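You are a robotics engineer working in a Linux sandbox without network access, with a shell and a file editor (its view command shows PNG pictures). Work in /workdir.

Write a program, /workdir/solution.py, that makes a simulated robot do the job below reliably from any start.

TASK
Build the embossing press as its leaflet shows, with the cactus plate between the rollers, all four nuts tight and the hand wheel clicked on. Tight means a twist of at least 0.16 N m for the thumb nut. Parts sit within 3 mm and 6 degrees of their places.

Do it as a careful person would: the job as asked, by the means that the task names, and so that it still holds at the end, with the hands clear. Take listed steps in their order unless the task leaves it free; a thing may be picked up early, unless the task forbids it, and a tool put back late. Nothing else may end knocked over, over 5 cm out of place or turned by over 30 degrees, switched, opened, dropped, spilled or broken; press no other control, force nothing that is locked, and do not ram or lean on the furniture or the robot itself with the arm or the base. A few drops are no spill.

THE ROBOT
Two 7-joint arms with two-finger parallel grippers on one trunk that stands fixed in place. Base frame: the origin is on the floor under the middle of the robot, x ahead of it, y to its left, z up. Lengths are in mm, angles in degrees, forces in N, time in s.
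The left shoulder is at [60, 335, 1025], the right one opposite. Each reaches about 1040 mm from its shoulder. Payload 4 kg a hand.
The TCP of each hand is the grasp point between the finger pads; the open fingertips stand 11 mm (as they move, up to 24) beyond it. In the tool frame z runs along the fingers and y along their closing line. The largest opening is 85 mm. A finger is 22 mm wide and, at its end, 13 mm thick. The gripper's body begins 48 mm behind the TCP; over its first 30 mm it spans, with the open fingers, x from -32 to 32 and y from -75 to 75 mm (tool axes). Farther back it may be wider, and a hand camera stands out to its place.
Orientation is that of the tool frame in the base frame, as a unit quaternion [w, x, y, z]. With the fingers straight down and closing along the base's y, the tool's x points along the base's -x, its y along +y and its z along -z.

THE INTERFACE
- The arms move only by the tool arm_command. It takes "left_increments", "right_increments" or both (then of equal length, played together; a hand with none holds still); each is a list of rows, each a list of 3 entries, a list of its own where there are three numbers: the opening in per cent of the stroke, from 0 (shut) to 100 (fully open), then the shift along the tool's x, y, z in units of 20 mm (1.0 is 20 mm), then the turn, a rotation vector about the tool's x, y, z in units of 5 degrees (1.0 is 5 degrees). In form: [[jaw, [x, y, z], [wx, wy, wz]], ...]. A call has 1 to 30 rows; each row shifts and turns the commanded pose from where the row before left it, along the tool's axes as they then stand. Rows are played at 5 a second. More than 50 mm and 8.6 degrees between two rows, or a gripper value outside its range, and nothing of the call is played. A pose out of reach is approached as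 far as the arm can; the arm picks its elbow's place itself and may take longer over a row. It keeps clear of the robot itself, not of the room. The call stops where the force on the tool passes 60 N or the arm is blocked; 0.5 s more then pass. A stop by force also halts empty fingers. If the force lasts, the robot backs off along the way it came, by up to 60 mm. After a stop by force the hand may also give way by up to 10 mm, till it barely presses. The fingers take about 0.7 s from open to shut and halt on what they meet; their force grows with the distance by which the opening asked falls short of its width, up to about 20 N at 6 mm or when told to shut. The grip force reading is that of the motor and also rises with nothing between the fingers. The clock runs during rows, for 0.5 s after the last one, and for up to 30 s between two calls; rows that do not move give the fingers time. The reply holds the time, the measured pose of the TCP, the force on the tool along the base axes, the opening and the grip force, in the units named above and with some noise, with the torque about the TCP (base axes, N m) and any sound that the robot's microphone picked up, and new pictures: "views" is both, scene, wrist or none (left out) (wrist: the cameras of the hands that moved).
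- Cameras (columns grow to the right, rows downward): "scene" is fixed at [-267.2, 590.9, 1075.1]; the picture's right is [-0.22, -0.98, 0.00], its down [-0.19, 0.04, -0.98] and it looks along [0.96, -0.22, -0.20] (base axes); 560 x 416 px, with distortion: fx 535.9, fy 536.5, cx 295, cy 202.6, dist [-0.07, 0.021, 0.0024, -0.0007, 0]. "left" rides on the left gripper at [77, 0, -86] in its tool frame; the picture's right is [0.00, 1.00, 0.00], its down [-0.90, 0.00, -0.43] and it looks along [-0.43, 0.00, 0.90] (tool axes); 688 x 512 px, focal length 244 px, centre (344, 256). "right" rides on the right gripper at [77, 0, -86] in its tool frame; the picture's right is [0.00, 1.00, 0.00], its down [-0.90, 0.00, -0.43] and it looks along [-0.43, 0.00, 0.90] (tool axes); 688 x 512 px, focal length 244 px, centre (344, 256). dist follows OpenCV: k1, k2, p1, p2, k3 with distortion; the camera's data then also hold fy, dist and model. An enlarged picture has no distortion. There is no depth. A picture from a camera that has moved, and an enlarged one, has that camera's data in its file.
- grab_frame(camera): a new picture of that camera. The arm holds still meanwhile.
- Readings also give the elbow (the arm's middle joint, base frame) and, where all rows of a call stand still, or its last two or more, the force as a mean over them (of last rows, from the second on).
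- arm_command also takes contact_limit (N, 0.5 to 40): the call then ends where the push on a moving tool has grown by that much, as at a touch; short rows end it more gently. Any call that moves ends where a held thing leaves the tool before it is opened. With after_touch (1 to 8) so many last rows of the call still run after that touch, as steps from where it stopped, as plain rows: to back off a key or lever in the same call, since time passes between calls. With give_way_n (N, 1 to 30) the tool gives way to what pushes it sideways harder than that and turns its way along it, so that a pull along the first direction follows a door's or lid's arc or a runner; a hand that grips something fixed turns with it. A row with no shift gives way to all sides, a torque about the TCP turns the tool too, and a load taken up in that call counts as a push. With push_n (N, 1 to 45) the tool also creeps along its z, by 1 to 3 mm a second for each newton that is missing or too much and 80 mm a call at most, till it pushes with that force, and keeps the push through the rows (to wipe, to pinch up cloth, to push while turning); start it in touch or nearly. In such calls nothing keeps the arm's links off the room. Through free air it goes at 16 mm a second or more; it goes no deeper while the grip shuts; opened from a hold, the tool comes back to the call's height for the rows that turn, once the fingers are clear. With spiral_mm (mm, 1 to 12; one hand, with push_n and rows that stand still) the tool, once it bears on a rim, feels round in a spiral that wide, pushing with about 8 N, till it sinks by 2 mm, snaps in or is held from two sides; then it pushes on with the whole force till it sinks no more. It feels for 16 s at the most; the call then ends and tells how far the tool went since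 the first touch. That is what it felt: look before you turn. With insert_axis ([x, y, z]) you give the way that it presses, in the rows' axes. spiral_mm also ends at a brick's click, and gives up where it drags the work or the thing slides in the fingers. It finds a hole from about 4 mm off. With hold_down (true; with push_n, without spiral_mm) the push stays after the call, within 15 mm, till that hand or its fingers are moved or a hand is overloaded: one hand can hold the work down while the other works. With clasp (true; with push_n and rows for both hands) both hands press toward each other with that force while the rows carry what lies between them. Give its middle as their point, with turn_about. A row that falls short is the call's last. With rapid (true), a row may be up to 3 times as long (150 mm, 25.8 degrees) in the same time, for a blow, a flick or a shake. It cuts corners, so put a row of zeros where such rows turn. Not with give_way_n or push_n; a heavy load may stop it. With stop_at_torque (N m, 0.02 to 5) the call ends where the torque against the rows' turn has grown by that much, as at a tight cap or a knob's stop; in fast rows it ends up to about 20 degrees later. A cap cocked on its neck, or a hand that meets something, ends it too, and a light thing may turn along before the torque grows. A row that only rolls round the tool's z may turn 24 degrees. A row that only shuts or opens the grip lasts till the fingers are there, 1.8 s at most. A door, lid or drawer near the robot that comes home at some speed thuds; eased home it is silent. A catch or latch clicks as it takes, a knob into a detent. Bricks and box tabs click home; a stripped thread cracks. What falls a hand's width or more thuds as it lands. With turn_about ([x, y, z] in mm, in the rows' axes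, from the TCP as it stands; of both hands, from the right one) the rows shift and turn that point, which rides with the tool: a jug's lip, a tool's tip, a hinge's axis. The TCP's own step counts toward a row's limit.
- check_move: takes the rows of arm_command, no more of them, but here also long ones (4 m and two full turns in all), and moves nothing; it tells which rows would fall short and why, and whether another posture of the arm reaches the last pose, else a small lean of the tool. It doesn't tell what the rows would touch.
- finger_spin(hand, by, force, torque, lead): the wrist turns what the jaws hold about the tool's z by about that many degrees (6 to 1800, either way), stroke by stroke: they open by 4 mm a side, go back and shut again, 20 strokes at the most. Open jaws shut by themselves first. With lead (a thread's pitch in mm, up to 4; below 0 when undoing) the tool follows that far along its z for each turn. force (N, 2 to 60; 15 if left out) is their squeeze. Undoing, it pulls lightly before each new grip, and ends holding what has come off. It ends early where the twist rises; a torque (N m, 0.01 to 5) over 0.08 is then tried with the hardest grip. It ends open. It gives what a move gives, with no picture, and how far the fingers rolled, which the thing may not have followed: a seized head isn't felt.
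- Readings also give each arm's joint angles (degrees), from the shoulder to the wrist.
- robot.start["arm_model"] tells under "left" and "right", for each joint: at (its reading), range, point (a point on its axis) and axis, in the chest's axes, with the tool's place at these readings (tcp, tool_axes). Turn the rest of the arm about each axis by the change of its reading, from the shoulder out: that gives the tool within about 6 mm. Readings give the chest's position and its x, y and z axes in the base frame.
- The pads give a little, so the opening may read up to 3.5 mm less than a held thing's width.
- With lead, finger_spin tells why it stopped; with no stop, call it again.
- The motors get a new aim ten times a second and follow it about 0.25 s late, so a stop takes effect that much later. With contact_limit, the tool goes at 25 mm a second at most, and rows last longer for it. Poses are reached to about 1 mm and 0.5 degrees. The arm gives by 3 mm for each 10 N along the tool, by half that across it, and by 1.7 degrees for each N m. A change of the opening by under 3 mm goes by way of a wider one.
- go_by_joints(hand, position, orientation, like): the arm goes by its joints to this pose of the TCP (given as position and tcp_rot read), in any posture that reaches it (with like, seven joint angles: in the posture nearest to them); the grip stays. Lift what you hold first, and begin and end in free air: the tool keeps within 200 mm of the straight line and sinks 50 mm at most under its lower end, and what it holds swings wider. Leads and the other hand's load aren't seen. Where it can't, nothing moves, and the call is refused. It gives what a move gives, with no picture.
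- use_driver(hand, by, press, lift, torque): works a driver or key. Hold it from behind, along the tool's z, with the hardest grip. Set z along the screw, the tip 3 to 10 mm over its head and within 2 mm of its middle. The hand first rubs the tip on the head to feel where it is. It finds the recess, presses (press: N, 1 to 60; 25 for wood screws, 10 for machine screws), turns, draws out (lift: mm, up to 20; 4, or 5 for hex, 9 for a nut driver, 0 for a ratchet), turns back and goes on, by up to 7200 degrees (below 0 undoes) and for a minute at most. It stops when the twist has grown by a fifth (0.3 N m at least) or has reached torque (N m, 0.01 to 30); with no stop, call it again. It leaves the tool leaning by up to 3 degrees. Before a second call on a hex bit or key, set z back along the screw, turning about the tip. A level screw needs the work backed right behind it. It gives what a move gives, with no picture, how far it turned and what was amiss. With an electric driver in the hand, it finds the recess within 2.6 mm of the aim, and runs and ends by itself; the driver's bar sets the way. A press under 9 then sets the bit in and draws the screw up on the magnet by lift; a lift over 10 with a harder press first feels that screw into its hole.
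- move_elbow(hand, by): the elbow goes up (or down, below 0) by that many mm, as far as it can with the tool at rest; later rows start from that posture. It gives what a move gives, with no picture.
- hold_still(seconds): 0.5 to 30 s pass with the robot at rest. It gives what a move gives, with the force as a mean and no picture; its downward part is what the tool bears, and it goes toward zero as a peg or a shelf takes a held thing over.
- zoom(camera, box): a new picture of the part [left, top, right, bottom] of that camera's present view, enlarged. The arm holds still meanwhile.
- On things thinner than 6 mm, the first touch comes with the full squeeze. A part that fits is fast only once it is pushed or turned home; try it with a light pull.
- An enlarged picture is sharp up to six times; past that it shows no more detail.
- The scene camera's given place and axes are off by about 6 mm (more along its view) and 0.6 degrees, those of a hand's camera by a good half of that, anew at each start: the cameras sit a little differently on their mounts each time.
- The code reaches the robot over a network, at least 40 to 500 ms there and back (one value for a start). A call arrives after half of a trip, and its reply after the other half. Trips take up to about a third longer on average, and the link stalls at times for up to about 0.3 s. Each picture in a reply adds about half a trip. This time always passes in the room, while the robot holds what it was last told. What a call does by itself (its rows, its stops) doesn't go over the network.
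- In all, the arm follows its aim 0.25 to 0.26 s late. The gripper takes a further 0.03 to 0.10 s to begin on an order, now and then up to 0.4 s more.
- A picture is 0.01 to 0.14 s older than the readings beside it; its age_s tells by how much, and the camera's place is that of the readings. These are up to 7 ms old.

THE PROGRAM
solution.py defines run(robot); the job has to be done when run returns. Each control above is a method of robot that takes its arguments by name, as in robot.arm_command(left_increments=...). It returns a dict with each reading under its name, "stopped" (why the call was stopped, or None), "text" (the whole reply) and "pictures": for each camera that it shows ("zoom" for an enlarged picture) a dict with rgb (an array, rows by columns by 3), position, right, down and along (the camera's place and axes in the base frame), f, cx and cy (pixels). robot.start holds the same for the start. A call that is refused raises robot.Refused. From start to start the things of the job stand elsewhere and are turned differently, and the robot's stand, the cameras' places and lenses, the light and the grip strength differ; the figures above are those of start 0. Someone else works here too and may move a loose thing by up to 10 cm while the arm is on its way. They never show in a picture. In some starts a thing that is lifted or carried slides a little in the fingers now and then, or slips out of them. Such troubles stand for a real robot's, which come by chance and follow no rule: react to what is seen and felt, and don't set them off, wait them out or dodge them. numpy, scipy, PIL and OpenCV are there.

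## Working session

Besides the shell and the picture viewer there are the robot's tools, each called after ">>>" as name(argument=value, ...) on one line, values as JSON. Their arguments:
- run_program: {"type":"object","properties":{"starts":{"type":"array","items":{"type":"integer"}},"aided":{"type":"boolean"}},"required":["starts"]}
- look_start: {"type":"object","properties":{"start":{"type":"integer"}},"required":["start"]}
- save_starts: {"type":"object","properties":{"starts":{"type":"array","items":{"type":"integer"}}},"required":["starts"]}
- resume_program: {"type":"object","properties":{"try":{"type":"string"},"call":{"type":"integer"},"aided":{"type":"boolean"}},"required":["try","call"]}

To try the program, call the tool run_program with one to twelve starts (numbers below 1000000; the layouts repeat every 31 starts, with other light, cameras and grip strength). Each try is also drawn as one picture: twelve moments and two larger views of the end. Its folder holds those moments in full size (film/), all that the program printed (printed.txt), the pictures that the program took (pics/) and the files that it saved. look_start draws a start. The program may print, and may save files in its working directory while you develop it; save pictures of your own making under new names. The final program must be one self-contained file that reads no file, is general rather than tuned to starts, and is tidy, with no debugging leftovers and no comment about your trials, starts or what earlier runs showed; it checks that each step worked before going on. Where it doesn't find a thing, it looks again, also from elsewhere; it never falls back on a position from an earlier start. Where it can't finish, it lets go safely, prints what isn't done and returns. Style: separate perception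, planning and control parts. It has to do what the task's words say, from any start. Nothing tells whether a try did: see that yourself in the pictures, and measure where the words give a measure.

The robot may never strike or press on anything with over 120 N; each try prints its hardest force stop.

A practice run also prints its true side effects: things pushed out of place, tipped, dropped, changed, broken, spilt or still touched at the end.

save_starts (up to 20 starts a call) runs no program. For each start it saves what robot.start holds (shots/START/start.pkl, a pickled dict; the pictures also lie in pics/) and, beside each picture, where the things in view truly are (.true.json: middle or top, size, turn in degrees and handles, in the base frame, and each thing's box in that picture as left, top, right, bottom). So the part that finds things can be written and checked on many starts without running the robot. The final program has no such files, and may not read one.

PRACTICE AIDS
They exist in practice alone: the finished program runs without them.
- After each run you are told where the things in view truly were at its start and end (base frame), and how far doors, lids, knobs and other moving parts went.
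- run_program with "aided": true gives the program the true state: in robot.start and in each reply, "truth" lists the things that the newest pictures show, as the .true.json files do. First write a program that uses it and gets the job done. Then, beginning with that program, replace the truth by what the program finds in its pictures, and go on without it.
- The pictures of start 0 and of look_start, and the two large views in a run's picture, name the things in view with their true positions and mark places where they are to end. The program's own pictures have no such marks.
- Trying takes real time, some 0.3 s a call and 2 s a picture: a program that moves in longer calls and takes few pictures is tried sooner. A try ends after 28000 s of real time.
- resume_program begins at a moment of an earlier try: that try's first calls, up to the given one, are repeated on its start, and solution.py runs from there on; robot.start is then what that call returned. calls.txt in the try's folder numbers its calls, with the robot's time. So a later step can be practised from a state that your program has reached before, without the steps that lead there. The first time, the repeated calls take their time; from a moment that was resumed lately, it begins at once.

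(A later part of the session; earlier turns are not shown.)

```bash
cd /workdir && cat src/30_scene.py
```

```text
# ======================================================================================
# Perception: what lies where
# ======================================================================================

def ramp(values, low, high):
    return np.clip((values - low) / (high - low), 0, 1).astype(np.float32)


def blur(image, sigma):
    return cv2.GaussianBlur(image, (0, 0), sigma)


def grown(mask, pixels):
    return cv2.dilate(mask, np.ones((2 * round(pixels) + 1,) * 2, np.uint8))


def depth_within(mask):
    return cv2.distanceTransform(np.asarray(mask, np.uint8), cv2.DIST_L2, 3)


def opened(mask, radius):
    """What is left of a mask when all that is thinner than a disc is taken away."""
    return depth_within(depth_within(mask) < radius) <= radius


def closed(mask, radius):
    return ~opened(~mask, radius)


def chroma(view):
    """How much redder and bluer than green each pixel is, and how bright it is, all as logarithms."""
    log = np.log(blur(view.rgb.astype(np.float32), 1.0) + 4)
    return log[..., ::2] - log[..., 1:2], log[..., 1]


def grey_tint(tints, light, candidates, guess, within):
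    """The tint that the grey bench has in a picture, near a guess, and the pixels that were taken for it."""
    grey = (abs(tints - guess).max(2) < within) & (candidates > 0)
    if grey.sum() < 2000:
        return guess, np.ones_like(grey)
    plain = grey & (light >= np.percentile(light[grey][::7], 40))
    return np.median(tints[plain][::7], axis=0), grey


class Colours:
    """For each colour of the kit, how much each pixel of a view looks like it beside the grey bench."""

    def __init__(self, view, bench):
        tints, light = chroma(view)
        neutral, grey = grey_tint(tints, light, bench, view.tint, 0.11)
        red, blue = np.moveaxis(tints - neutral, 2, 0)
        light = light - self.bench_light(view, light, grey & (abs(blue - red) < 0.06))
        tint = np.maximum(abs(red), abs(blue))
        self.green = ramp(np.maximum(red, blue), -0.08, -0.16)
        self.masks = {
            "gold": ramp(blue, -0.33, -0.45) * ramp(red, 0.04, 0.1) * ramp(red, 0.62, 0.52),
            "wood": ramp(blue, -0.11, -0.17) * ramp(blue, -0.45, -0.35) * ramp(red, 0.09, 0.13) * ramp(red, 0.36, 0.28),
            "red": ramp(red, 0.4, 0.55) * ramp(blue, 0.1, 0.0) * ramp(blue, -0.5, -0.35),
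            "black": ramp(light, -0.75, -1.05) * ramp(tint, 0.3, 0.2),
            "slate": (ramp(light, -0.1, -0.25) * ramp(light, -1.2, -0.95) * ramp(blue - red, 0.02, 0.07)
                      * ramp(tint, 0.2, 0.15)),
            "steel": ramp(light, -0.9, -0.6) * ramp(tint, 0.16, 0.11),
            "bare": ramp(abs(light), 0.45, 0.3) * ramp(tint, 0.09, 0.06),
            "cream": np.maximum(ramp(light + 3 * (red - blue), 0.25, 0.4) * ramp(tint, 0.19, 0.15), self.green),
        }
        dx, dy = (cv2.Sobel(view.log, cv2.CV_32F, *order) / 8 for order in ((1, 0), (0, 1)))
        xx, yy, xy = (np.einsum("ijk,ijk->ij", a, b) for a, b in ((dx, dx), (dy, dy), (dx, dy)))
        self.grain = np.dstack([xx - yy, 2 * xy]) / (xx + yy + 0.03 ** 2)[..., None]

    @staticmethod
    def bench_light(view, light, grey):
        """The bare bench's brightness all over the picture, shade included."""
        cell = 16
        small = np.where(grey, light, np.nan)[cell // 2::cell, cell // 2::cell]
        reach = int(np.clip(65 / view.bench_pixel / cell, 3, 14))
        padded = np.pad(small, reach, constant_values=np.nan)
        windows = np.sort(np.lib.stride_tricks.sliding_window_view(padded, (2 * reach + 1,) * 2)
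                          .reshape(*small.shape, -1), axis=2)
        counts = np.isfinite(windows).sum(2, keepdims=True)
        local = np.take_along_axis(windows, (0.6 * counts).astype(int), 2)[..., 0]
        local = np.where(counts[..., 0] > 5, local, np.median(light[grey] if grey.any() else light))
        return cv2.resize(blur(local.astype(np.float32), 1.0), tuple(view.size))


def find_leaflets(views):
    """The leaflets in their row at the back, found by the step from grey to white at their feet and sides."""
    def evidence(height, inside, *outside):
        """For each cell, how clearly the paper begins at a height on a leaflet that has its foot there."""
        steps = []
        for view in views:
            points = feet + (0, 0.577 * height, height)
            light = [view.sample(view.log, points + offset, np.nan).min(2) for offset in (inside, *outside)]
            step = ramp(light[0] - np.max(light[1:], 0), 0.03, 0.22) - 0.3
            steps.append(np.where(view.sample(view.clear, points) > 0.9, step, np.nan))
        return np.nansum(steps, 0) / np.maximum(np.isfinite(steps).sum(0), 1)

    cell, half = 3.0, 70
    xs, ys = np.meshgrid(np.arange(-1100, 600, cell), np.arange(125, 230, cell))
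    feet = np.stack([xs, ys, 0 * xs], -1)
    score = 2 * cv2.blur(evidence(0, 3 * Y, -3 * Y, -12 * Y), (2 * half + 1, 1))
    for sign, height in itertools.product(SIGNS, range(10, 90, 15)):
        score += np.roll(evidence(height, 4 * sign * X, -4 * sign * X, -9 * sign * X), sign * half, axis=1) / 6
    score[xs + half * cell > BENCH_RIGHT] = 0
    leaflets = []
    while score.max() > 0.3:
        peak = np.unravel_index(score.argmax(), score.shape)
        edges = max((fit(LEAFLET.shape, pose(feet[peak]) @ turn(Z, yaw), views, (8, 5, 3), (5, 4, 0.1, 0.1, 0.1, 2))
                     for yaw in (0, -3, 3)), key=lambda found: found.support)
        note("   leaflet", show(edges.place), score[peak], edges.support)
        leaflets += [edges.place] if edges.support > 0.55 else []
        score[(abs(xs - xs[peak]) < 2 * half * cell) | (ys > ys[peak] + 12)] = 0
    return leaflets


def resting_turns(kind, rest):
    """The orientations in which to look for a thing that rests in a certain way."""
    low, high = kind.headings
    if kind.round_axis is not None and abs(kind.round_axis @ rest) > 0.5:
        high = low + 1
    elif kind is PLATE or any(abs(axis @ rest) > 0.5 for axis in kind.flips):
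        high = low + 180
    step = float(np.clip(400 / kind.radius, 3, 15))
    return [rotation(a * Z) @ upright(rest) for a in np.arange(low, high, step)]


def match(kind, view, layers, seed, height, turns):
    """Slides the thing's outline, at each orientation, over the picture round a pixel.

    The layers hold the thing's colour and the direction of the picture's edges. Gives pairs of a
    score and a pose, the best first.
    """
    origin = view.cast(seed, height)
    scale = min(1.0, view.pixel_size(origin) / max(0.9, kind.radius / 36))
    half = int(1.2 * kind.radius / view.pixel_size(origin) * scale) + 5
    slide = half * 2 // 3
    side = 2 * (half + slide) + 1
    warp = np.array([[3 * scale, 0, 0], [0, 3 * scale, 0]], float)
    warp[:, 2] = 3 * (half + slide - seed * scale) + 1
    window = cv2.warpAffine(layers, warp, (3 * side,) * 2, borderValue=(0.45, 0, 0))
    window = cv2.resize(window, (side, side), interpolation=cv2.INTER_AREA)
    window[..., 1:] = 2 * blur(window[..., 1:], 1.0)
    found = []
    for axes in turns:
        place = pose(origin, axes)
        polygons = [(polygon - seed) * scale + half for polygon in view.outline(kind.shape, place, kind.colour)]
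        inside = paint(polygons, (2 * half + 1,) * 2)
        rim = (grown(inside, 4) - grown(inside, 1)) * (kind.colour != "steel")
        template = np.zeros((*inside.shape, 3), np.float32)
        template[..., 0] = 0.7 * inside / (inside.sum() + 1) - 0.3 * rim / (rim.sum() + 1)
        points, tangents = kind.shape.edges(apply(inverse(place), view.eye))
        pixels = view.project(apply(place, points))
        dx, dy = unit(view.project(apply(place, points + 0.1 * tangents)) - pixels).T
        u, v = np.clip(np.round((pixels - seed) * scale + half), 0, 2 * half).astype(int).T
        np.add.at(template[..., 1:], (v, u), np.stack([dy * dy - dx * dx, -2 * dx * dy], 1) * 0.6 / (len(u) + 1))
        _, score, _, peak = cv2.minMaxLoc(cv2.matchTemplate(window, template, cv2.TM_CCORR))
        found.append((score, pose(view.cast(seed + (np.array(peak) - slide) / scale, origin[2]), axes)))
    return sorted(found, key=lambda pair: -pair[0])


@dataclass(eq=False)
class Thing:
    """A thing at a place. The score tells how well the pictures bear it out, and pixel how sharp they were."""
    kind: Kind
    place: np.ndarray
    score: float = 1.0
    pixel: float = 0.0
    failures: int = 0

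    @property
    def position(self):
        return self.place[:3, 3]

    @property
    def cloud(self):
        return apply(self.place, self.kind.shape.cloud)

    @property
    def face(self):
        """The one of its axes, either way round, that points most nearly up."""
        return max((sign * axis for axis in self.place[:3, :3].T for sign in SIGNS), key=lambda axis: axis[2])

    @property
    def is_suspect(self):
        return self.failures >= 2

    def is_at(self, place, distance, degrees):
        apart = difference(self.kind.nearest(self.place, place), place)
        return apart[0] < distance and apart[1] < degrees

    def lies_on(self, other):
        """Whether a part of this thing is right above the other."""
        local = apply(inverse(other.place), self.cloud)
        below = apply(inverse(other.place), other.position - 1e4 * Z)
        return other.kind.shape.hides(local, below, margin=-1.0).sum() > 5 and self.position[2] > other.position[2]


def by_score(thing):
    return thing.score


class Scene:
    """The press with the parts seated in it, the things found lying about, and a plan of the bench top."""

    PASSABLE, GOOD = 0.5, 0.72
    CELL = 3.0

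    def __init__(self):
        self.seated = {}
        self.things = []
        xs, ys = np.meshgrid(np.arange(-490, BENCH_RIGHT, self.CELL), np.arange(BENCH_FRONT, BENCH_BACK, self.CELL))
        self.cells = np.stack([xs, ys, 0 * xs], -1)
        self.bare = np.zeros(xs.shape, bool)
        self.wood = np.zeros(xs.shape, bool)

    def all(self, kind):
        """The things of a kind, the best-founded first."""
        return sorted((thing for thing in self.things if thing.kind is kind), key=by_score, reverse=True)

    def drop(self, things):
        self.things = [thing for thing in self.things if thing not in things]

    def loose_parts(self, but=None):
        return [thing for thing in self.things if thing.kind in PARTS and thing is not but]

    def everything(self):
        return [*self.seated.values(), *self.things]

    def solids(self, without=()):
        """The frame and the things on the bench, as pairs of a shape and a pose."""
        things = [thing for thing in self.everything() if thing not in without]
        return [(FRAME, np.eye(4))] + [(thing.kind.shape, thing.place) for thing in things]

    def solid_clouds(self, without=()):
        return [apply(place, shape.cloud) for shape, place in self.solids(without)]

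    def clouds(self, without=()):
        """Points on all that stands on the bench. Where tall things haven't been found yet, they fill the room."""
        clouds = self.solid_clouds(without)
        clouds += [self.cells[self.wood] + height * Z for height in (3, 11)]
        leaflets = [leaflet.position[0] for leaflet in self.all(LEAFLET)]
        unknown = [(UNKNOWN_LEFT, self.all(BOARD)), (UNKNOWN_BACK_LEFT, min(leaflets, default=0) < -400),
                   (UNKNOWN_BACK, max(leaflets, default=-400) > -400)]
        return clouds + [shape.cloud for shape, found in unknown if not found]

    def hidden(self, points, eye, without=()):
        """The share of the points that things hide from an eye."""
        hidden = np.zeros(len(points), bool)
        for shape, place in self.solids(without):
            if shape in (FRAME, LEAFLET.shape, BOARD.shape):
                hidden |= shape.hides(apply(inverse(place), points), apply(inverse(place), eye))
        return hidden.mean()

    def free_spots(self, radius, without=()):
        """Well-spaced points of bare bench with so much room round them, each with the room that it has."""
        free = np.pad(self.bare & ~self.wood, 1)
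        for shape, place in self.solids(without):
            corners = (apply(place, shape.corners) - self.cells[0, 0])[:, :2] / self.CELL + 1
            free &= paint([cv2.convexHull(corners.astype(np.float32))[:, 0]], free.shape[::-1]) == 0
        room = depth_within(free)[1:-1, 1:-1] * self.CELL
        spots = []
        while room.max() > radius:
            peak = np.unravel_index(room.argmax(), room.shape)
            spots.append((self.cells[peak], room[peak]))
            room[np.linalg.norm(self.cells - self.cells[peak], axis=2) < 30] = 0
        return spots

    def blockers(self, views, point, radius):
        """The solids that may hide something round a point."""
        def in_the_way(view, corners):
            pixels, reach = view.project(corners) - view.project(point), radius / view.pixel_size(point)
            return (pixels.max(0) > -reach).all() and (pixels.min(0) < reach).all()

        return [(shape, place) for shape, place in self.solids()
                if any(in_the_way(view, apply(place, shape.corners)) for view in views)]

    def bench_pixels(self, view):
        """The pixels that show the bench top or what lies on it."""
        pixels = np.stack(np.meshgrid(*[np.arange(0, n, 4) + 1.5 for n in view.size]), -1)
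        x, y, _ = np.moveaxis(view.cast(pixels, 0), 2, 0)
        on_top = (x > self.cells[0, 0, 0]) & (x < BENCH_RIGHT) & (y > BENCH_FRONT + 3) & (y < BENCH_BACK)
        mask = cv2.resize(on_top.astype(np.float32), tuple(view.size), interpolation=cv2.INTER_NEAREST) * view.clear
        return mask * (1 - covered(view, [(LEAFLET.shape, leaflet.place) for leaflet in self.all(LEAFLET)]))

    def cast_of(self, views):
        """The colour cast of the camera that took some wide views of the bench."""
        tints = [grey_tint(*chroma(view), self.bench_pixels(view), np.zeros(2), 0.22)[0] for view in views]
        return np.median(tints, axis=0)

    def colours(self, view):
        if view.colours is None:
            view.colours = Colours(view, self.bench_pixels(view))
        return view.colours

    def fill(self, kind, place, view, blockers):
        """How much of the thing's outline has its colour, and what share of it the view can show."""
        polygons = view.outline(kind.shape, place, kind.colour)
        low, high = np.vstack(polygons).min(0), np.vstack(polygons).max(0)
        stride = (high - low).max() / 24 + 1e-6
        rows, columns = np.nonzero(paint([(polygon - low) / stride for polygon in polygons], (25, 25)))
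        points = view.cast(low + stride * np.stack([columns, rows], 1), place[2, 3])
        colour = view.sample(self.colours(view).masks[kind.colour], points)
        shown = view.sample(view.clear, points) > 0.9
        for shape, other in blockers:
            local = inverse(other)
            shown &= (colour > 0.5) | ~shape.hides(apply(local, points), apply(local, view.eye), margin=0.5)
        return float(colour[shown].sum() / (shown.sum() + 1e-6)), float(shown.mean())

    def has_room(self, thing):
        """Whether a thing could be where it is without sinking into the bench or the press."""
        points = thing.cloud[::5]
        press = self.solids(self.things) if length(thing.position[:2]) < 130 + thing.kind.radius else []
        sunk = sum(shape.encloses(apply(inverse(place), points), 2).mean() for shape, place in press)
        return sunk < 0.08 and thing.kind.lowest(thing.place) > -2.5

    def rated(self, kind, guess, views, reaches, slack, blockers):
        result = fit(kind.shape, guess, views, reaches, slack, blockers=blockers)
        fills, shown = np.array([self.fill(kind, result.place, view, blockers) for view in views]).T
        fill = fills @ shown / (shown.sum() + 1e-6)
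        thing = Thing(kind, result.place, pixel=views[0].pixel_size(result.place[:3, 3]))
        thing.score = result.support * min(1.0, fill / 0.75) * min(1.0, 0.5 + shown.max()) * self.has_room(thing)
        return thing

    def lying(self, kind, guess, views, blockers):
        """Fits a thing that rests in one of its usual ways, if the guess is near one."""
        rests = sorted(kind.rests, key=lambda rest: abs(guess[2, 3] - rest[1]))
        for (up, height), same in itertools.product(rests, kind.symmetries):
            axis = (guess @ same)[:3, :3] @ up
            if angle(axis, Z) < 9 and abs(guess[2, 3] - height) < 4:
                start = pose(views[0].slide(guess[:3, 3], height), rotation(swing(axis, Z)) @ guess[:3, :3])
                return self.rated(kind, start, views, (max(3, kind.radius / 10), 2, 1), LEVEL, blockers)
        return None

    def leaning(self, kind, guess, views, blockers):
        """Fits a thing at any height and tilt near the guess."""
        reaches = (max(4, kind.radius / 9), 3, 1.5, 1)
        best = self.rated(kind, guess, views, reaches, FREE, blockers)
        axes = [unit(axis * [1, 1, 0]) for axis in kind.squared(guess)[:3, :3].T if abs(axis[2]) < 0.6]
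        for degrees, enough in ((0, 0.88), (14, 0.88), (30, 0.82), (48, 0.78))[:2 + len(views)]:
            for lean in [sign * degrees * axis for axis in axes for sign in SIGNS] if degrees else [0 * Z]:
                if best.score > enough:
                    return best
                start = pose(guess[:3, 3], rotation(lean) @ guess[:3, :3])
                floor = start[2, 3] - kind.lowest(start) + (0 if degrees else 12)
                start[:3, 3] = views[0].slide(start[:3, 3], max(floor, start[2, 3] * (kind.lowest(guess) > 25)))
                best = max(best, self.rated(kind, start, views, reaches, FREE, blockers), key=by_score)
        return best

    def locate(self, kind, guess, views, flat=None):
        """Fits a thing near a guess, as resting in a usual way unless the pictures speak against it."""
        blockers = self.blockers(views, guess[:3, 3], 1.3 * kind.radius)
        best = flat = flat or self.lying(kind, guess, views, blockers)
        if not flat or kind is not BOARD and flat.score < (0.93 if kind in (FEED_TABLE, PLATE, CAP_BAR) else 0.8):
            free = self.leaning(kind, flat.place if flat else guess, views, blockers)
            flat = max(filter(None, (flat, self.lying(kind, free.place, views, blockers))), key=by_score, default=None)
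            best = flat if flat and flat.score > free.score - (0.05 if len(views) > 1 else 0.12) else free
        if kind.near_flip is not None:
            turned_over = kind.squared(best.place) @ turn(kind.near_flip, 180)
            flipped = self.rated(kind, turned_over, views, (3, 2, 1), LEVEL if best is flat else FREE, blockers)
            bias = {NUT: 0.1, BLOCK: 0.05}.get(kind, 0) * round(best.place[2, 2])
            best = flipped if flipped.score > best.score + bias else best
        best.place = moved(best.place, max(0.0, -kind.lowest(best.place)) * Z)
        return best

    def seeds(self, kind, view, anywhere):
        """Yields pixels near which an unknown thing of the kind may lie, with the layers for matching."""
        colours, pixel = self.colours(view), view.bench_pixel
        bench, tried = self.bench_pixels(view), np.zeros(view.size[::-1], np.uint8)
        known = None
        for _ in range(12):
            if known != len(self.things):
                known = len(self.things)
                alike = [(thing.kind.shape, thing.place) for thing in self.everything()
                         if kind.colour in thing.kind.shape.colours or thing.kind is BOARD and kind is not FEED_TABLE]
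                free = bench * (1 - grown(covered(view, alike), 1.5 / pixel))
                colour = colours.masks[kind.colour] * free
                patches = colour > 0.5
                if kind is STEEL_ROLLER and anywhere:
                    patches &= closed(patches & (np.linalg.norm(colours.grain, axis=2) > 0.4), 16 / pixel)
                elif kind is STEEL_ROLLER:
                    patches &= closed(colours.masks["wood"] > 0.5, 20 / pixel)
                patches = opened(closed(patches, (20 if kind is BOARD else 3) / pixel), kind.girth / 2 / pixel)
                if not patches.any():
                    return
                density = cv2.blur(patches.astype(np.float32), (round(kind.radius / pixel),) * 2)
                weight = cv2.blur(density, (9, 9)) * patches
                unknown = np.maximum(covered(view, self.solids()), 1 - view.clear) * (colour < 0.5)
                layers = np.dstack([colour + 0.45 * unknown, colours.grain * free[..., None]])
            _, strength, _, seed = cv2.minMaxLoc(weight * (1 - tried))
            if strength < 0.15:
                return
            cv2.circle(tried, seed, round(0.9 * kind.radius / pixel), 1, -1)
            yield np.array(seed, float), layers

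    def search(self, kind, views, anywhere=False):
        """Adds the things of a kind that the first view shows and that aren't known yet.

        They are looked for on the bench and in their holders or, with anywhere, also on top of the press.
        """
        for seed, layers in self.seeds(kind, views[0], anywhere):
            floors = [floor for floor in PRESS_FLOORS if (abs(views[0].cast(seed, floor)[:2]) < (115, 70)).all()]
            found = [self.find_on(floor, kind, views, layers, seed) for floor in [0] + floors * anywhere]
            best = max(filter(None, found), key=by_score, default=None)
            if best and best.score > 0.25:
                self.add(self.locate(kind, best.place, views, best))

    def find_on(self, floor, kind, views, layers, seed):
        """The best fit of a thing that rests on a floor at some height, near a pixel of the first view; or None."""
        best = None
        for up, height in kind.rests:
            found = match(kind, views[0], layers, seed, floor + height, resting_turns(kind, up))
            blockers = self.blockers(views, found[0][1][:3, 3], 1.3 * kind.radius)
            for score, guess in found[:2]:
                if score > max(0.6, found[0][0] - 0.04):
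                    thing = (self.rated(kind, guess, views, (9, 5, 3, 1.5, 1), FREE, blockers) if floor
                             else self.lying(kind, guess, views, blockers))
                    best = thing if best is None or thing.score > best.score + 0.05 else best
            note("   seed", kind.name, seed, floor, round(found[0][0], 2), best and round(best.score, 2))
            if found[0][0] < 0.45 or best and best.score > self.GOOD:
                break
        return best

    def add(self, new):
        """Enters a thing unless a better-founded one of its colour takes its room; worse ones are dropped."""
        rivals = [thing for thing in self.things if thing.kind.colour == new.kind.colour
                  and length(thing.position - new.position) < 0.9 * min(thing.kind.radius, new.kind.radius)]
        if new.score > self.PASSABLE and all(thing.score < new.score for thing in rivals):
            note("   new", new.kind.name, show(new.place), round(new.score, 2))
            self.drop(rivals)
            self.things.append(new)

    def review(self, thing, views):
        """Corrects a known thing by new views that show it well enough. A doubtful one is taken off the list
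        and given back, so that a search may find something better there."""
        self.things.remove(thing)
        blockers = self.blockers(views, thing.position, 1.3 * thing.kind.radius)
        fills, shown = np.array([self.fill(thing.kind, thing.place, view, blockers) for view in views]).T
        sharper = views[0].pixel_size(thing.position) < 1.3 * thing.pixel
        if shown.min() > 0.6 and (sharper or fills.max() < 0.6 or thing.score < self.GOOD):
            gone = Thing(thing.kind, thing.place, score=0.0)
            again = self.locate(thing.kind, thing.place, views) if fills.max() > 0.3 else gone
            note("   review", thing.kind.name, show(again.place), round(thing.score, 2), round(again.score, 2), fills)
            if len(views) > 1 or again.score > thing.score - 0.1 or again.score < 0.8 * self.PASSABLE:
                thing.place, thing.score, thing.pixel = again.place, again.score, again.pixel
            if thing.score < self.GOOD:
                return thing
        self.things.append(thing)
        return None

    def chart(self, views):
        """Enters in the plan where the views show bare bench and where a wooden holder."""
        wood, through = np.zeros((2, *self.wood.shape), bool)
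        for view in views:
            masks = self.colours(view).masks
            bench = self.bench_pixels(view) * (1 - grown(covered(view, self.solids()), 2 / view.bench_pixel))
            seen = {name: opened(masks[name] * bench > 0.5, 2.5 / view.bench_pixel).astype(np.float32)
                    for name in ("bare", "wood")}
            self.bare |= view.sample(seen["bare"], self.cells) > 0.5
            wood |= view.sample(seen["wood"], self.cells + 8 * Z) > 0.5
            through |= view.sample(seen["bare"], self.cells + 5 * Z) > 0.5
        self.wood = (self.wood | wood) & ~through

    def update(self, views, sought=None):
        """Checks the known parts against new views, drops those that have gone or are there twice, and adds new ones.

        A kind that is sought is looked for first, and also where it isn't usually found. A thing that
        has failed again and again may be a false one, and doesn't keep others of its kind off the list.
        """
        for kind in sorted(PARTS, key=lambda kind: kind is not sought):
            doubtful = [self.review(thing, views) for thing in self.all(kind)]
            self.drop([twin for thing, twin in itertools.combinations(self.all(kind), 2)
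                       if length(thing.position - twin.position) < kind.radius / 2])
            room = kind.count - sum(step.kind is kind for step in self.seated)
            room += sum(thing.is_suspect for thing in self.all(kind))
            if sum(thing.score > self.GOOD for thing in self.all(kind)) < room:
                self.search(kind, views, anywhere=kind is sought)
            for thing in filter(None, doubtful):
                self.add(thing)
            self.drop(self.all(kind)[room:])
        self.chart(views)

    def right_way_round(self, plate, views):
        """The plate's pose with the cacti's tops toward its +y: their arms are on that side of its middle line."""
        u, v = np.meshgrid(np.arange(-84, 85.0), np.arange(-22, 23.0))
        points = apply(plate.place, np.stack([u, v, 0 * u + 3], -1))
        green = sum(view.sample(self.colours(view).green * view.clear, points) for view in views)
        arms = (abs(abs(u) - 80) < 3) | (abs(abs(u) - 54) < 3)
        balance = (green * arms * np.sign(v) * (abs(abs(v) - 7) < 5)).sum() / (green[arms].sum() + 1)
        note("plate balance", balance, green.sum())
        return plate.place if balance > 0 else plate.place @ turn(Z, 180)

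    def recheck(self, thing, view):
        """Fits the thing to one more view, near its known place and at the known height and tilt."""
        slack = (4, 4, 0.3, 0.3, 0.3, 3)
        return fit(thing.kind.shape, thing.place, [view], (5, 2.5, 1), slack, blockers=self.solids([thing]))

    def press_offset(self, view, extra):
        """Where a view shows the press, which should be at the origin. extra are solids that may hide it."""
        found = fit(FRAME, np.eye(4), [view], (4, 2, 1), PRESS_SLACK, blockers=self.solids()[1:] + extra)
        note("press", show(found.place), found.support, found.count)
        return found.place if found.support > 0.35 and found.count >= 25 else np.eye(4)

    def shows_seated(self, step, views):
        """Whether views show the edges and the colour of a step's part in its seat; None if they show too little."""
        kind, blockers = step.kind, self.solids([self.seated.get(step)])
        evidence = edges = 0
        for view in views:
            seat = self.press_offset(view, [(kind.shape, step.seat)]) @ step.seat
            seen = fit(kind.shape, seat, [view], (4, 2, 1), SEAT_SLACK, blockers=blockers)
            fill, _ = self.fill(kind, seen.place, view, blockers)
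            evidence += seen.count * (seen.support + 0.5 * min(fill, 0.6)) * Thing(kind, seen.place).is_at(seat, 5, 7)
            edges += seen.count
        note("SEAT", step.name, show(inverse(seat) @ seen.place), evidence / (edges + 1e-6), edges) if views else None
        return bool(evidence > 0.75 * edges) if edges > 20 else None

    def measure_seated(self, step, views):
        """Corrects the place of a seated part that is free to slide, by views of the press. Gives the part."""
        part = self.seated[step]
        for view in views:
            view.pose = inverse(self.press_offset(view, [])) @ view.pose
        seen = fit(step.kind.shape, step.seat, views, (9, 5, 2.5, 1.5, 1), LEVEL, blockers=self.solids([part]))
        note("MEASURED", step.name, show(seen.place), seen.support, seen.count)
        if seen.support > 0.5:
            part.place, part.score = seen.place, seen.support
        return part
```

```bash
cd /workdir && cat src/40_planning.py src/60_arm.py
```

```text
# ======================================================================================
# Planning: reach, clearance and paths
# ======================================================================================

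UPPER_ARM, FOREARM, HAND = 421.0, 314.4, 309.5
JOINT_RADIUS = 62.0
LIFT = 30.0
WALLS = np.array([[-1, 0, 0, BENCH_RIGHT - 4], [0, -1, 0, BENCH_BACK - 4]])


def links(shoulder, joints):
    """The poses of the elbow, the wrist and the tool at these joint angles."""
    azimuth, lean, swivel, flex, twist, bend, roll = joints
    elbow = shoulder @ turn(Z, azimuth) @ turn(Y, lean) @ turn(Z, swivel) @ shift(z=UPPER_ARM)
    wrist = elbow @ turn(Y, flex) @ shift(z=FOREARM) @ turn(Z, twist)
    return elbow, wrist, wrist @ turn(Y, bend) @ shift(z=HAND) @ turn(Z, 180 + roll)


class Posture:
    """How an arm stands, elbow up, with its tool at a pose or at each of a stack of poses.

    spare tells how far it is from its nearest limit; below 0 the pose is out of reach.
    """

    def __init__(self, shoulder, tool):
        tool = inverse(shoulder) @ tool
        fingers = tool[..., :3, 2]
        wrist = tool[..., :3, 3] - HAND * fingers
        stretch, azimuth = np.linalg.norm(wrist, axis=-1), heading(wrist)
        along = (UPPER_ARM ** 2 - FOREARM ** 2 + stretch ** 2) / (2 * stretch)
        lean = angle(wrist, Z) - np.degrees(np.arccos(np.minimum(along / UPPER_ARM, 1)))
        radians = np.radians(lean)[..., None]
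        elbow = UPPER_ARM * (np.sin(radians) * level(azimuth) + np.cos(radians) * Z)
        forearm, sideways = unit(wrist - elbow), level(azimuth + 90)
        twist = arctan(dot(fingers, sideways), dot(fingers, np.cross(sideways, forearm)))
        bend = angle(forearm, fingers)
        self.roll = -arctan(dot(forearm, tool[..., :3, 1]), dot(forearm, tool[..., :3, 0]))
        self.joints = np.stack([azimuth, lean, 0 * lean, angle(elbow, forearm), twist, bend, self.roll], -1)
        self.spare = np.min([(729 - stretch) / 2.6, (stretch - 290) / 2, 111 - bend, bend - 20, 125 - abs(twist),
                             163 - abs(self.roll), 120 - abs(azimuth)], 0)


class Obstacles:
    """What a hand has to keep clear of: the walls, and things given by points on their surfaces."""

    def __init__(self, clouds):
        points = np.vstack([np.zeros((0, 3)), *clouds])
        self.points = points[points[:, 2].argsort()]
        self.heights = self.points[:, 2].copy()

    def near(self, point, radius, above=-np.inf):
        return Obstacles([self.points[(np.linalg.norm(self.points - point, axis=1) < radius) & (self.heights > above)]])

    def clearance(self, tool, boxes, limit):
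        """The least distance, up to a limit, from boxes given in the tool's axes to a thing or a wall."""
        places, halves = (np.array(column) for column in zip(*boxes))
        centres, axes = places[:, :3, 3], places[:, :3, :3]
        planes = np.vstack([WALLS, (0, 0, 1, 0)]) @ tool
        gaps = (planes[:, 3] + centres @ planes[:, :3].T - (abs(planes[:, :3] @ axes) * halves[:, None]).sum(2)).min(0)
        extents = (abs(axes) * halves[:, None]).sum(2) + limit
        local = apply(inverse(tool), self.points[self.heights.searchsorted(gaps[-1] - limit):])
        for k, (low, high) in enumerate(zip((centres - extents).min(0), (centres + extents).max(0))):
            local = local[(local[:, k] > low) & (local[:, k] < high)]
        box, point = np.nonzero((abs(local - centres[:, None]) < extents[:, None]).all(2))
        beyond = abs(np.einsum("ij,ijk->ik", local[point] - centres[box], axes[box])) - halves[box]
        distances = np.linalg.norm(np.maximum(beyond, 0), axis=1) + np.minimum(beyond.max(1), 0)
        return float(min(gaps[:-1].min(), distances.min(initial=limit)))


def height_over_bench(tool, boxes):
    """How far the lowest of the boxes is above the bench, for a tool pose or a stack of them."""
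    up = tool[..., 2, :3]
    return tool[..., 2, 3] + np.min([up @ place[:3, 3] - abs(up @ place[:3, :3]) @ half for place, half in boxes], 0)


def bones(shoulder, joints):
    """Points along an arm, from its shoulder to its tool."""
    points = [link[:3, 3] for link in (shoulder, *links(shoulder, joints))]
    return np.vstack([np.linspace(a, b, 6) for a, b in itertools.pairwise(points)])


def arm_room(arm, joints):
    """How clear an arm's elbow and wrist are of the walls, and its links of the trunk and the resting arm."""
    points = bones(arm.shoulder, joints)
    walls = (points[[5, 11]] @ WALLS[:, :3].T + WALLS[:, 3]).min() - JOINT_RADIUS
    return min(walls, np.linalg.norm(points[:, None] - arm.beside, axis=2).min() - 2 * JOINT_RADIUS)


def held_box(kind, hold):
    """A box round a thing in the hand; hold is the thing's pose in the tool's axes."""
    low, high = kind.shape.corners.min(0), kind.shape.corners.max(0)
    return hold @ pose((low + high) / 2), (high - low) / 2


def lift_for(thing, obstacles):
    """The straight move that lifts a thing clear: upward, and aslant where something overhangs it."""
    def room(way):
        box = [held_box(thing.kind, np.eye(4))]
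        return min(above.clearance(moved(thing.place, share * way), box, 4.0) for share in np.linspace(0.25, 1, 7))

    above = obstacles.near(thing.position, thing.kind.radius + 60, thing.position[2] + 3)
    ways = [LIFT * Z] + [LIFT * Z + aside * level(a) for aside in (7, 14, 24) for a in range(0, 360, 45)]
    return max(ways, key=lambda way: room(way) - 0.06 * length(way[:2]))


def hazard(points):
    """How much may come of a load's falling from points: more from high up, onto the press or near the bench's edge."""
    x, y, z = np.moveaxis(points, -1, 0)
    near_edge, over_press = ramp(y, BENCH_FRONT + 120, BENCH_FRONT + 20), ramp(abs(x), 120, 80) * ramp(abs(y), 70, 35)
    return (1 + (np.maximum(z - 35, 0) / 25) ** 1.5) * (1 + 1.5 * near_edge + 2 * over_press)


@dataclass
class Stop:
    """A pose of the tool on a route, with the arm's joint angles there."""
    tool: np.ndarray
    joints: np.ndarray


class Routes:
    """Finds a clear way for an arm to a goal, as low as may be, as a list of stops for moves by the joints.

    Near an end that has less room than the margin, so much room is enough. A load is kept low over the bench.
    """

    MARGIN = 12.0
    OPEN_AIR = np.array([0, -70, 200])

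    def __init__(self, arm, goal, obstacles):
        self.arm, self.shoulder, self.boxes, self.obstacles = arm, arm.shoulder, arm.boxes, obstacles
        self.ends = Stop(arm.aim, arm.joints), Stop(goal, Posture(arm.shoulder, goal).joints)
        self.brink = min(BENCH_FRONT + 40, arm.aim[1, 3] - 20, goal[1, 3] - 20) if arm.load else -np.inf
        self.needs = [self.room(end) - 1.5 for end in self.ends]

    def first(self):
        """The stops after the start on the first clear way; none if there is no way."""
        goal, hand = self.ends[1].tool, hand_boxes(round(self.arm.gap))
        if min(height_over_bench(goal, hand), self.obstacles.clearance(goal, hand, 1)) < -2:
            return []
        way = self.arm.load and self.safest() or self.plainest() or self.shortened(self.explored())
        return way[1:]

    def stop(self, tool):
        posture = Posture(self.shoulder, tool)
        return Stop(tool, posture.joints) if posture.spare > -2 else None

    def room(self, stop):
        return min(self.obstacles.clearance(stop.tool, self.boxes, self.MARGIN + 3),
                   height_over_bench(stop.tool, self.boxes), arm_room(self.arm, stop.joints))

    def passable(self, a, b, tight=np.inf):
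        """Whether the joints can swing evenly from one stop to the other. The ends are tight within a distance."""
        errors = [stop.tool[:3, 3] - links(self.shoulder, stop.joints)[2][:3, 3] for stop in (a, b)]
        count = int(max(abs(b.joints - a.joints).max() / 6, difference(a.tool, b.tool)[0] / 14)) + 2
        for share in sorted(np.arange(1, count + 1) / count, key=lambda share: round(share * count) % 4):
            joints = a.joints + share * (b.joints - a.joints)
            tool = moved(links(self.shoulder, joints)[2], errors[0] + share * (errors[1] - errors[0]))
            needs = [need for end, need in zip(self.ends, self.needs) if length((tool - end.tool)[:3, 3]) < tight]
            sinks = tool[2, 3] < min(a.tool[2, 3], b.tool[2, 3]) - 45
            if sinks or tool[1, 3] < self.brink or self.room(Stop(tool, joints)) < min([self.MARGIN, *needs]):
                return False
        return True

    def lifted(self, tool, height):
        """The pose raised to a height, and drawn in as far as the arm's reach needs."""
        tool = moved(tool, max(0.0, height - tool[2, 3]) * Z)
        inward = unit((self.shoulder - tool)[:3, 3] * [1, 1, 0])
        return moved(tool, 2.8 * max(0.0, 2 - Posture(self.shoulder, tool).spare) * inward)

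    def plain(self):
        """Yields the poses between the ends of the plain ways: straight, lifted, and along the bench's front."""
        start, goal = (end.tool for end in self.ends)
        yield []
        for height in min(start[2, 3], goal[2, 3]) + np.array([25, 50, 85, 130, 190, 260]):
            first, last = self.lifted(start, height), self.lifted(goal, height)
            yield from ([first], [last], [first, last])
            out, back = (pose((np.clip(tool[0, 3], -260, 120), -40, height), tool[:3, :3]) for tool in (start, goal))
            for middle in ([out], [back], [out, back]):
                yield from (middle, [first, *middle, last])

    def plainest(self):
        for tight, tools in itertools.product((80, np.inf), self.plain()):
            stops = [self.stop(tool) for tool in tools if min(difference(tool, end.tool)[0] for end in self.ends) > 5]
            way = [self.ends[0], *stops, self.ends[1]]
            if all(stops) and all(self.passable(*leg, tight) for leg in itertools.pairwise(way)):
                return way
        return []

    def underside(self, tool):
        """The point below the load's middle that is level with its lowest point."""
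        return np.r_[(tool @ self.arm.load.hold)[:2, 3], height_over_bench(tool, self.boxes[-1:])]

    def lattice(self):
        """The ends, and clear stops for a load over them and round the press."""
        start, goal = (end.tool for end in self.ends)
        first, last = self.underside(start), self.underside(goal)
        heights = {45, 70, 92, 110}
        points = itertools.product((-175, -110, last[0], 110, 175), (-85, last[1], 90), heights)
        tools = [moved(goal, point - last) for point in points] + [moved(start, (h - first[2]) * Z) for h in heights]
        return [*self.ends, *(stop for stop in map(self.stop, tools) if stop and self.room(stop) > self.MARGIN)]

    def safest(self):
        """The way through the lattice with the least hazard to the load. Legs are checked as they are wanted."""
        stops = self.lattice()
        points = np.array([self.underside(stop.tool) for stop in stops])
        legs = np.linspace(points[:, None], points[None], 15)
        costs = 60 + hazard(legs).mean(0) * np.linalg.norm(legs[-1] - legs[0], axis=2)
        passable = functools.cache(lambda a, b: self.passable(stops[a], stops[b], 80))
        for _ in range(300):
            totals, following = dijkstra(costs.T, indices=1, return_predecessors=True)
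            if np.isinf(totals[0]):
                break
            way = [0]
            while way[-1] != 1:
                way.append(following[way[-1]])
            blocked = next((leg for leg in itertools.pairwise(way) if not passable(*leg)), None)
            if blocked is None:
                return [stops[k] for k in way]
            costs[blocked] = np.inf
        return []

    def explored(self):
        """A way made of short steps that grow at random from both ends toward open air till two meet, if they do."""
        random = np.random.default_rng(0)
        trees = [[[end]] for end in self.ends]
        for side in (0, 1) * 200:
            own, other = trees[side], trees[1 - side][-1]
            way = own[-1 - int(len(own) * random.random() ** 4)]
            tool = way[-1].tool
            step = 25 * unit(self.OPEN_AIR - tool[:3, 3]) + random.normal(0, 20, 3)
            stop = self.stop(pose(tool[:3, 3] + step, rotation(random.normal(0, 6, 3)) @ tool[:3, :3]))
            if stop and self.passable(way[-1], stop):
                own.append([*way, stop])
                if self.passable(stop, other[-1]):
                    return other + own[-1][::-1] if side else own[-1] + other[::-1]
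        return []

    def shortened(self, way):
        if len(way) < 3:
            return way
        farthest = next((k for k in range(len(way) - 1, 1, -1) if self.passable(way[0], way[k], 250)), 1)
        return way[:1] + self.shortened(way[farthest:])


@functools.cache
def glances():
    """Directions from a camera to its target, each with tool axes that show the target above the fingers."""
    sights = [-Z] + [rotation(slant * level(a)) @ -Z for slant in (12, 24, 36, 48) for a in range(0, 360, 30)]
    turns = [CAMERA[:3, :3] @ rotation(bearing * Y) @ rotation(elevation * X)
             for elevation, bearing in ((28, 0), (20, 0), (12, 0), (15, 30), (15, -30))]
    found = [(sight, pointing(sight, level(azimuth + 7)) @ rotation(90 * Z) @ camera.T)
             for sight in sights for azimuth in range(0, 360, 20) for camera in turns]
    return tuple(np.array(column) for column in zip(*found))


def viewpoints(arm, points, distance, obstacles, hidden, earlier=(), wish=None):
    """Yields tool poses from which the hand's camera sees the points, the most fitting first.

    hidden tells what share of the points things hide from an eye. The camera keeps away from the
    lines of sight of the earlier eyes. wish adds a cost for tool poses and their postures.
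    """
    target = points.mean(0)
    sights, axes = glances()
    tools = pose(target - distance * sights - axes @ CAMERA[:3, 3], axes)
    cameras, posture = tools @ CAMERA, Posture(arm.shoulder, tools)
    right, down, depth = np.moveaxis((points - cameras[:, None, :3, 3]) @ cameras[:, :3, :3], 2, 0)
    lost = ((down > 0.09 * depth) | (down < -depth) | (abs(right) > 1.35 * depth)).mean(1)
    cost = (200 * lost + 0.6 * angle(sights, -Z) + 0.3 * angle(axes[:, :, 2], -Z)
            + 2 * np.maximum(0, 12 - posture.spare) + abs(posture.joints - arm.joints).max(1) / 5
            + (wish(tools, posture) if wish else 0))
    for eye in earlier:
        cost += 3 * np.maximum(0, 32 - angle(sights, unit(target - eye)))
    distinct, which = np.unique(sights, axis=0, return_inverse=True)
    cost += 150 * np.array([hidden(points, target - distance * sight) for sight in distinct])[which.ravel()]
    boxes = hand_boxes(FULL_GAP)
    usable = np.nonzero((posture.spare > 3) & (height_over_bench(tools, boxes) > 35))[0]
    for k in usable[cost[usable].argsort()][:600]:
        if arm_room(arm, posture.joints[k]) > 20 and obstacles.clearance(tools[k], boxes, 20) >= 20:
            yield tools[k]


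def parking_poses(arm):
    """Poses that keep an idle arm out of the other's way, the most fitting first."""
    rated = []
    for azimuth in range(-70, 41, 10):
        direction = level(azimuth * arm.outward)
        tool = arm.shoulder @ pose(310 * direction + 60 * Z, pointing(-Z, direction))
        rated.append((-Obstacles([]).clearance(tool, hand_boxes(FULL_GAP), 110) - 0.2 * azimuth, azimuth, tool))
    return [tool for _, _, tool in sorted(rated)]


def rest_of_robot(other):
    """Points on the trunk and on the other arm at its rest."""
    trunk = apply(other.base, np.linspace((0, 0, 900), (0, 0, 1400), 8))
    return np.vstack([trunk, bones(other.shoulder, Posture(other.shoulder, parking_poses(other)[0]).joints)])


# ======================================================================================
# Control: one arm
# ======================================================================================

SHOULDERS = {"left": (60, 335, 1025), "right": (60, -335, 1025)}
JOINT_SIGNS = {"left": np.array([-1, 1, 1, 1, 1, 1, 1]), "right": np.array([1, 1, -1, 1, -1, 1, -1])}


class Trouble(Exception):
    """A step didn't go as planned."""


def camera_pose(picture):
    axes = np.array([picture[name] for name in ("right", "down", "along")]).T
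    return pose(picture["position"], Rotation.from_matrix(axes).as_matrix())


class Arm:
    """Moves one arm, keeps track of where its tool is, and takes its pictures.

    base is the robot's pose, aim where the tool was told to be, and measured where it reads to be.
    While the hand is in among things, way_out is the pose to which it can go straight back. beside
    holds points on the rest of the robot, misses the poses at which a grip failed, and sounds what
    has been heard.
    """

    def __init__(self, robot, side):
        self.robot, self.side = robot, side
        self.outward = np.sign(SHOULDERS[side][1])
        self.base = shift(z=-BENCH_HEIGHT)
        self.opening, self.load, self.way_out = FULL_GAP, None, None
        self.calibrated = self.parked = False
        self.beside, self.misses, self.sounds = None, [], ""
        self.read(robot.start)
        self.aim = self.measured
        self.mount = inverse(self.measured) @ self.base @ camera_pose(robot.start["pictures"][side])
        self.tint = np.zeros(2)

    @property
    def shoulder(self):
        return self.base @ pose(SHOULDERS[self.side])

    @property
    def boxes(self):
        return hand_boxes(round(self.gap)) + ([held_box(self.load.kind, self.load.hold)] if self.load else [])

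    @property
    def holding(self):
        return self.load is not None and -4.5 < self.gap - self.load.width < 2.5

    def distance(self, point):
        """How far a point is from the shoulder, seen from above."""
        return length(self.shoulder[:2, 3] - point[:2])

    def rebase(self, press):
        """Goes over to the axes of the press, which has been found at this pose."""
        self.base, self.aim, self.measured = inverse(press) @ [self.base, self.aim, self.measured]

    def ask(self, control, **arguments):
        """Calls one of the robot's controls and gives the reply."""
        try:
            return control(**arguments)
        except self.robot.Refused as refusal:
            raise Trouble(f"the {self.side} arm's command was refused: {refusal}") from None

    def read(self, reply):
        w, x, y, z = reply[self.side + "_tcp_rot"]
        self.measured = self.base @ pose(reply[self.side + "_position"], Rotation.from_quat([x, y, z, w]).as_matrix())
        self.gap = reply[self.side + "_finger_gap"]
        self.force = self.base[:3, :3] @ reply[self.side + "_force"]
        self.joints = JOINT_SIGNS[self.side] * reply[self.side + "_joint angles"]
        self.text = reply["text"]
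        self.stopped = reply["stopped"] or ""
        self.sounds += str(reply.get("heard", ""))

    def arrive(self, reply, goal):
        """Takes in the reply to a move; tells whether the goal was reached without a stop."""
        self.read(reply)
        self.parked = False
        reached = not self.stopped and not any(words in self.text for words in ("out of reach", "measured one"))
        self.aim = goal if reached and difference(goal, self.measured)[0] < 6 else self.measured
        return reached

    def play(self, poses, **options):
        """Runs straight from pose to pose; tells whether the last one was reached without a stop."""
        steps = [inverse(a) @ b for a, b in itertools.pairwise([self.aim, *poses])]
        rows = [[100 * self.opening / FULL_GAP, (step[:3, 3] / 20).tolist(), (rotation_vector(step) / 5).tolist()]
                for step in steps]
        for first in range(0, len(rows), 30):
            reply = self.ask(self.robot.arm_command, **{self.side + "_increments": rows[first:first + 30]}, **options)
            if not self.arrive(reply, poses[first:first + 30][-1]):
                return False
        return True

    def move(self, goal, stride=15.0, **options):
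        return self.play(interpolate(self.aim, goal, stride), **options)

    def feel_in(self, direction, spiral):
        """Bears on along a direction, feeling round for the way in."""
        self.play([self.aim] * 3, push_n=10, insert_axis=(direction @ self.aim[:3, :3]).tolist(), spiral_mm=spiral)
        self.aim = self.measured

    def spin(self, **options):
        """Turns what is between the fingers, stroke by stroke; gives how far they rolled."""
        reply = self.ask(self.robot.finger_spin, hand=self.side, **options)
        self.read(reply)
        self.aim, self.opening = self.measured, self.gap
        return abs(reply.get("fingers rolled", 0))

    def set_fingers(self, opening):
        self.opening = float(np.clip(opening, 0, FULL_GAP))
        self.play([self.aim] * 2)

    def shut_at_depth(self, width):
        """Shuts the fingers to a width step by step, drawing the hand back so that their tips keep their depth."""
        for gap in np.linspace(self.opening, width, int((self.opening - width) / 7) + 2)[1:]:
            drawn_back = self.aim @ shift(z=fingertip(self.opening) - fingertip(gap))
            self.opening = float(gap)
            self.play([drawn_back] * 2)

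    def swing(self, goal, joints):
        """Goes by the joints to a pose, in the posture nearest to these angles; tells whether the robot would."""
        target = inverse(self.base) @ goal
        x, y, z, w = Rotation.from_matrix(target[:3, :3]).as_quat().tolist()
        try:
            reply = self.robot.go_by_joints(hand=self.side, position=target[:3, 3].tolist(), orientation=[w, x, y, z],
                                            like=(JOINT_SIGNS[self.side] * joints).tolist())
        except self.robot.Refused:
            note("refused", show(goal), _sys.exc_info()[1])
            return False
        if not self.arrive(reply, goal):
            raise Trouble(f"the {self.side} arm was stopped on its way")
        return True

    def go_by_joints(self, goal, joints, halvings=3):
        """Swings the joints evenly to these angles and a pose; tells whether the robot would.

        A wide swing, or one that it refuses as a whole, is made in two halves.
        """
        narrow = abs(joints - self.joints)[:6].max() < 60
        if (narrow or not halvings) and self.swing(goal, joints):
            return True
        middle = (self.joints + joints) / 2
        halves = (links(self.shoulder, middle)[2], middle), (goal, joints)
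        return halvings > 0 and all(self.go_by_joints(*half, halvings - 1) for half in halves)

    def travel(self, goal, obstacles):
        """Goes to a pose by a clear way, ending with the elbow up; tells whether there was one."""
        stops = Routes(self, goal, obstacles).first()
        note("route", *[show(stop.tool) for stop in stops])
        return bool(stops) and all(self.go_by_joints(stop.tool, stop.joints) for stop in stops)

    def view(self, picture):
        return View(picture, between(self.aim, self.measured, 0.25) @ self.mount, self.mount, self.gap, self.tint)

    def zoom(self, points):
        """An enlarged picture that takes in the points, as far as the camera sees them."""
        lens = self.robot.start["pictures"][self.side]
        size = np.array(lens["rgb"].shape[1::-1])
        local = apply(inverse(self.aim @ self.mount), points)
        pixels = np.clip(local[:, :2] / np.maximum(local[:, 2:], 1) * lens["f"] + size / 2, 0, size)
        low, high = pixels.min(0), pixels.max(0)
        half = size * np.clip(((high - low) / size).max(), 1 / 6, 1) / 2
        centre = np.clip((low + high) / 2, half, size - half)
        box = [int(round(value)) for value in (*(centre - half), *(centre + half))]
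        return self.view(self.ask(self.robot.zoom, camera=self.side, box=box)["pictures"]["zoom"])
```

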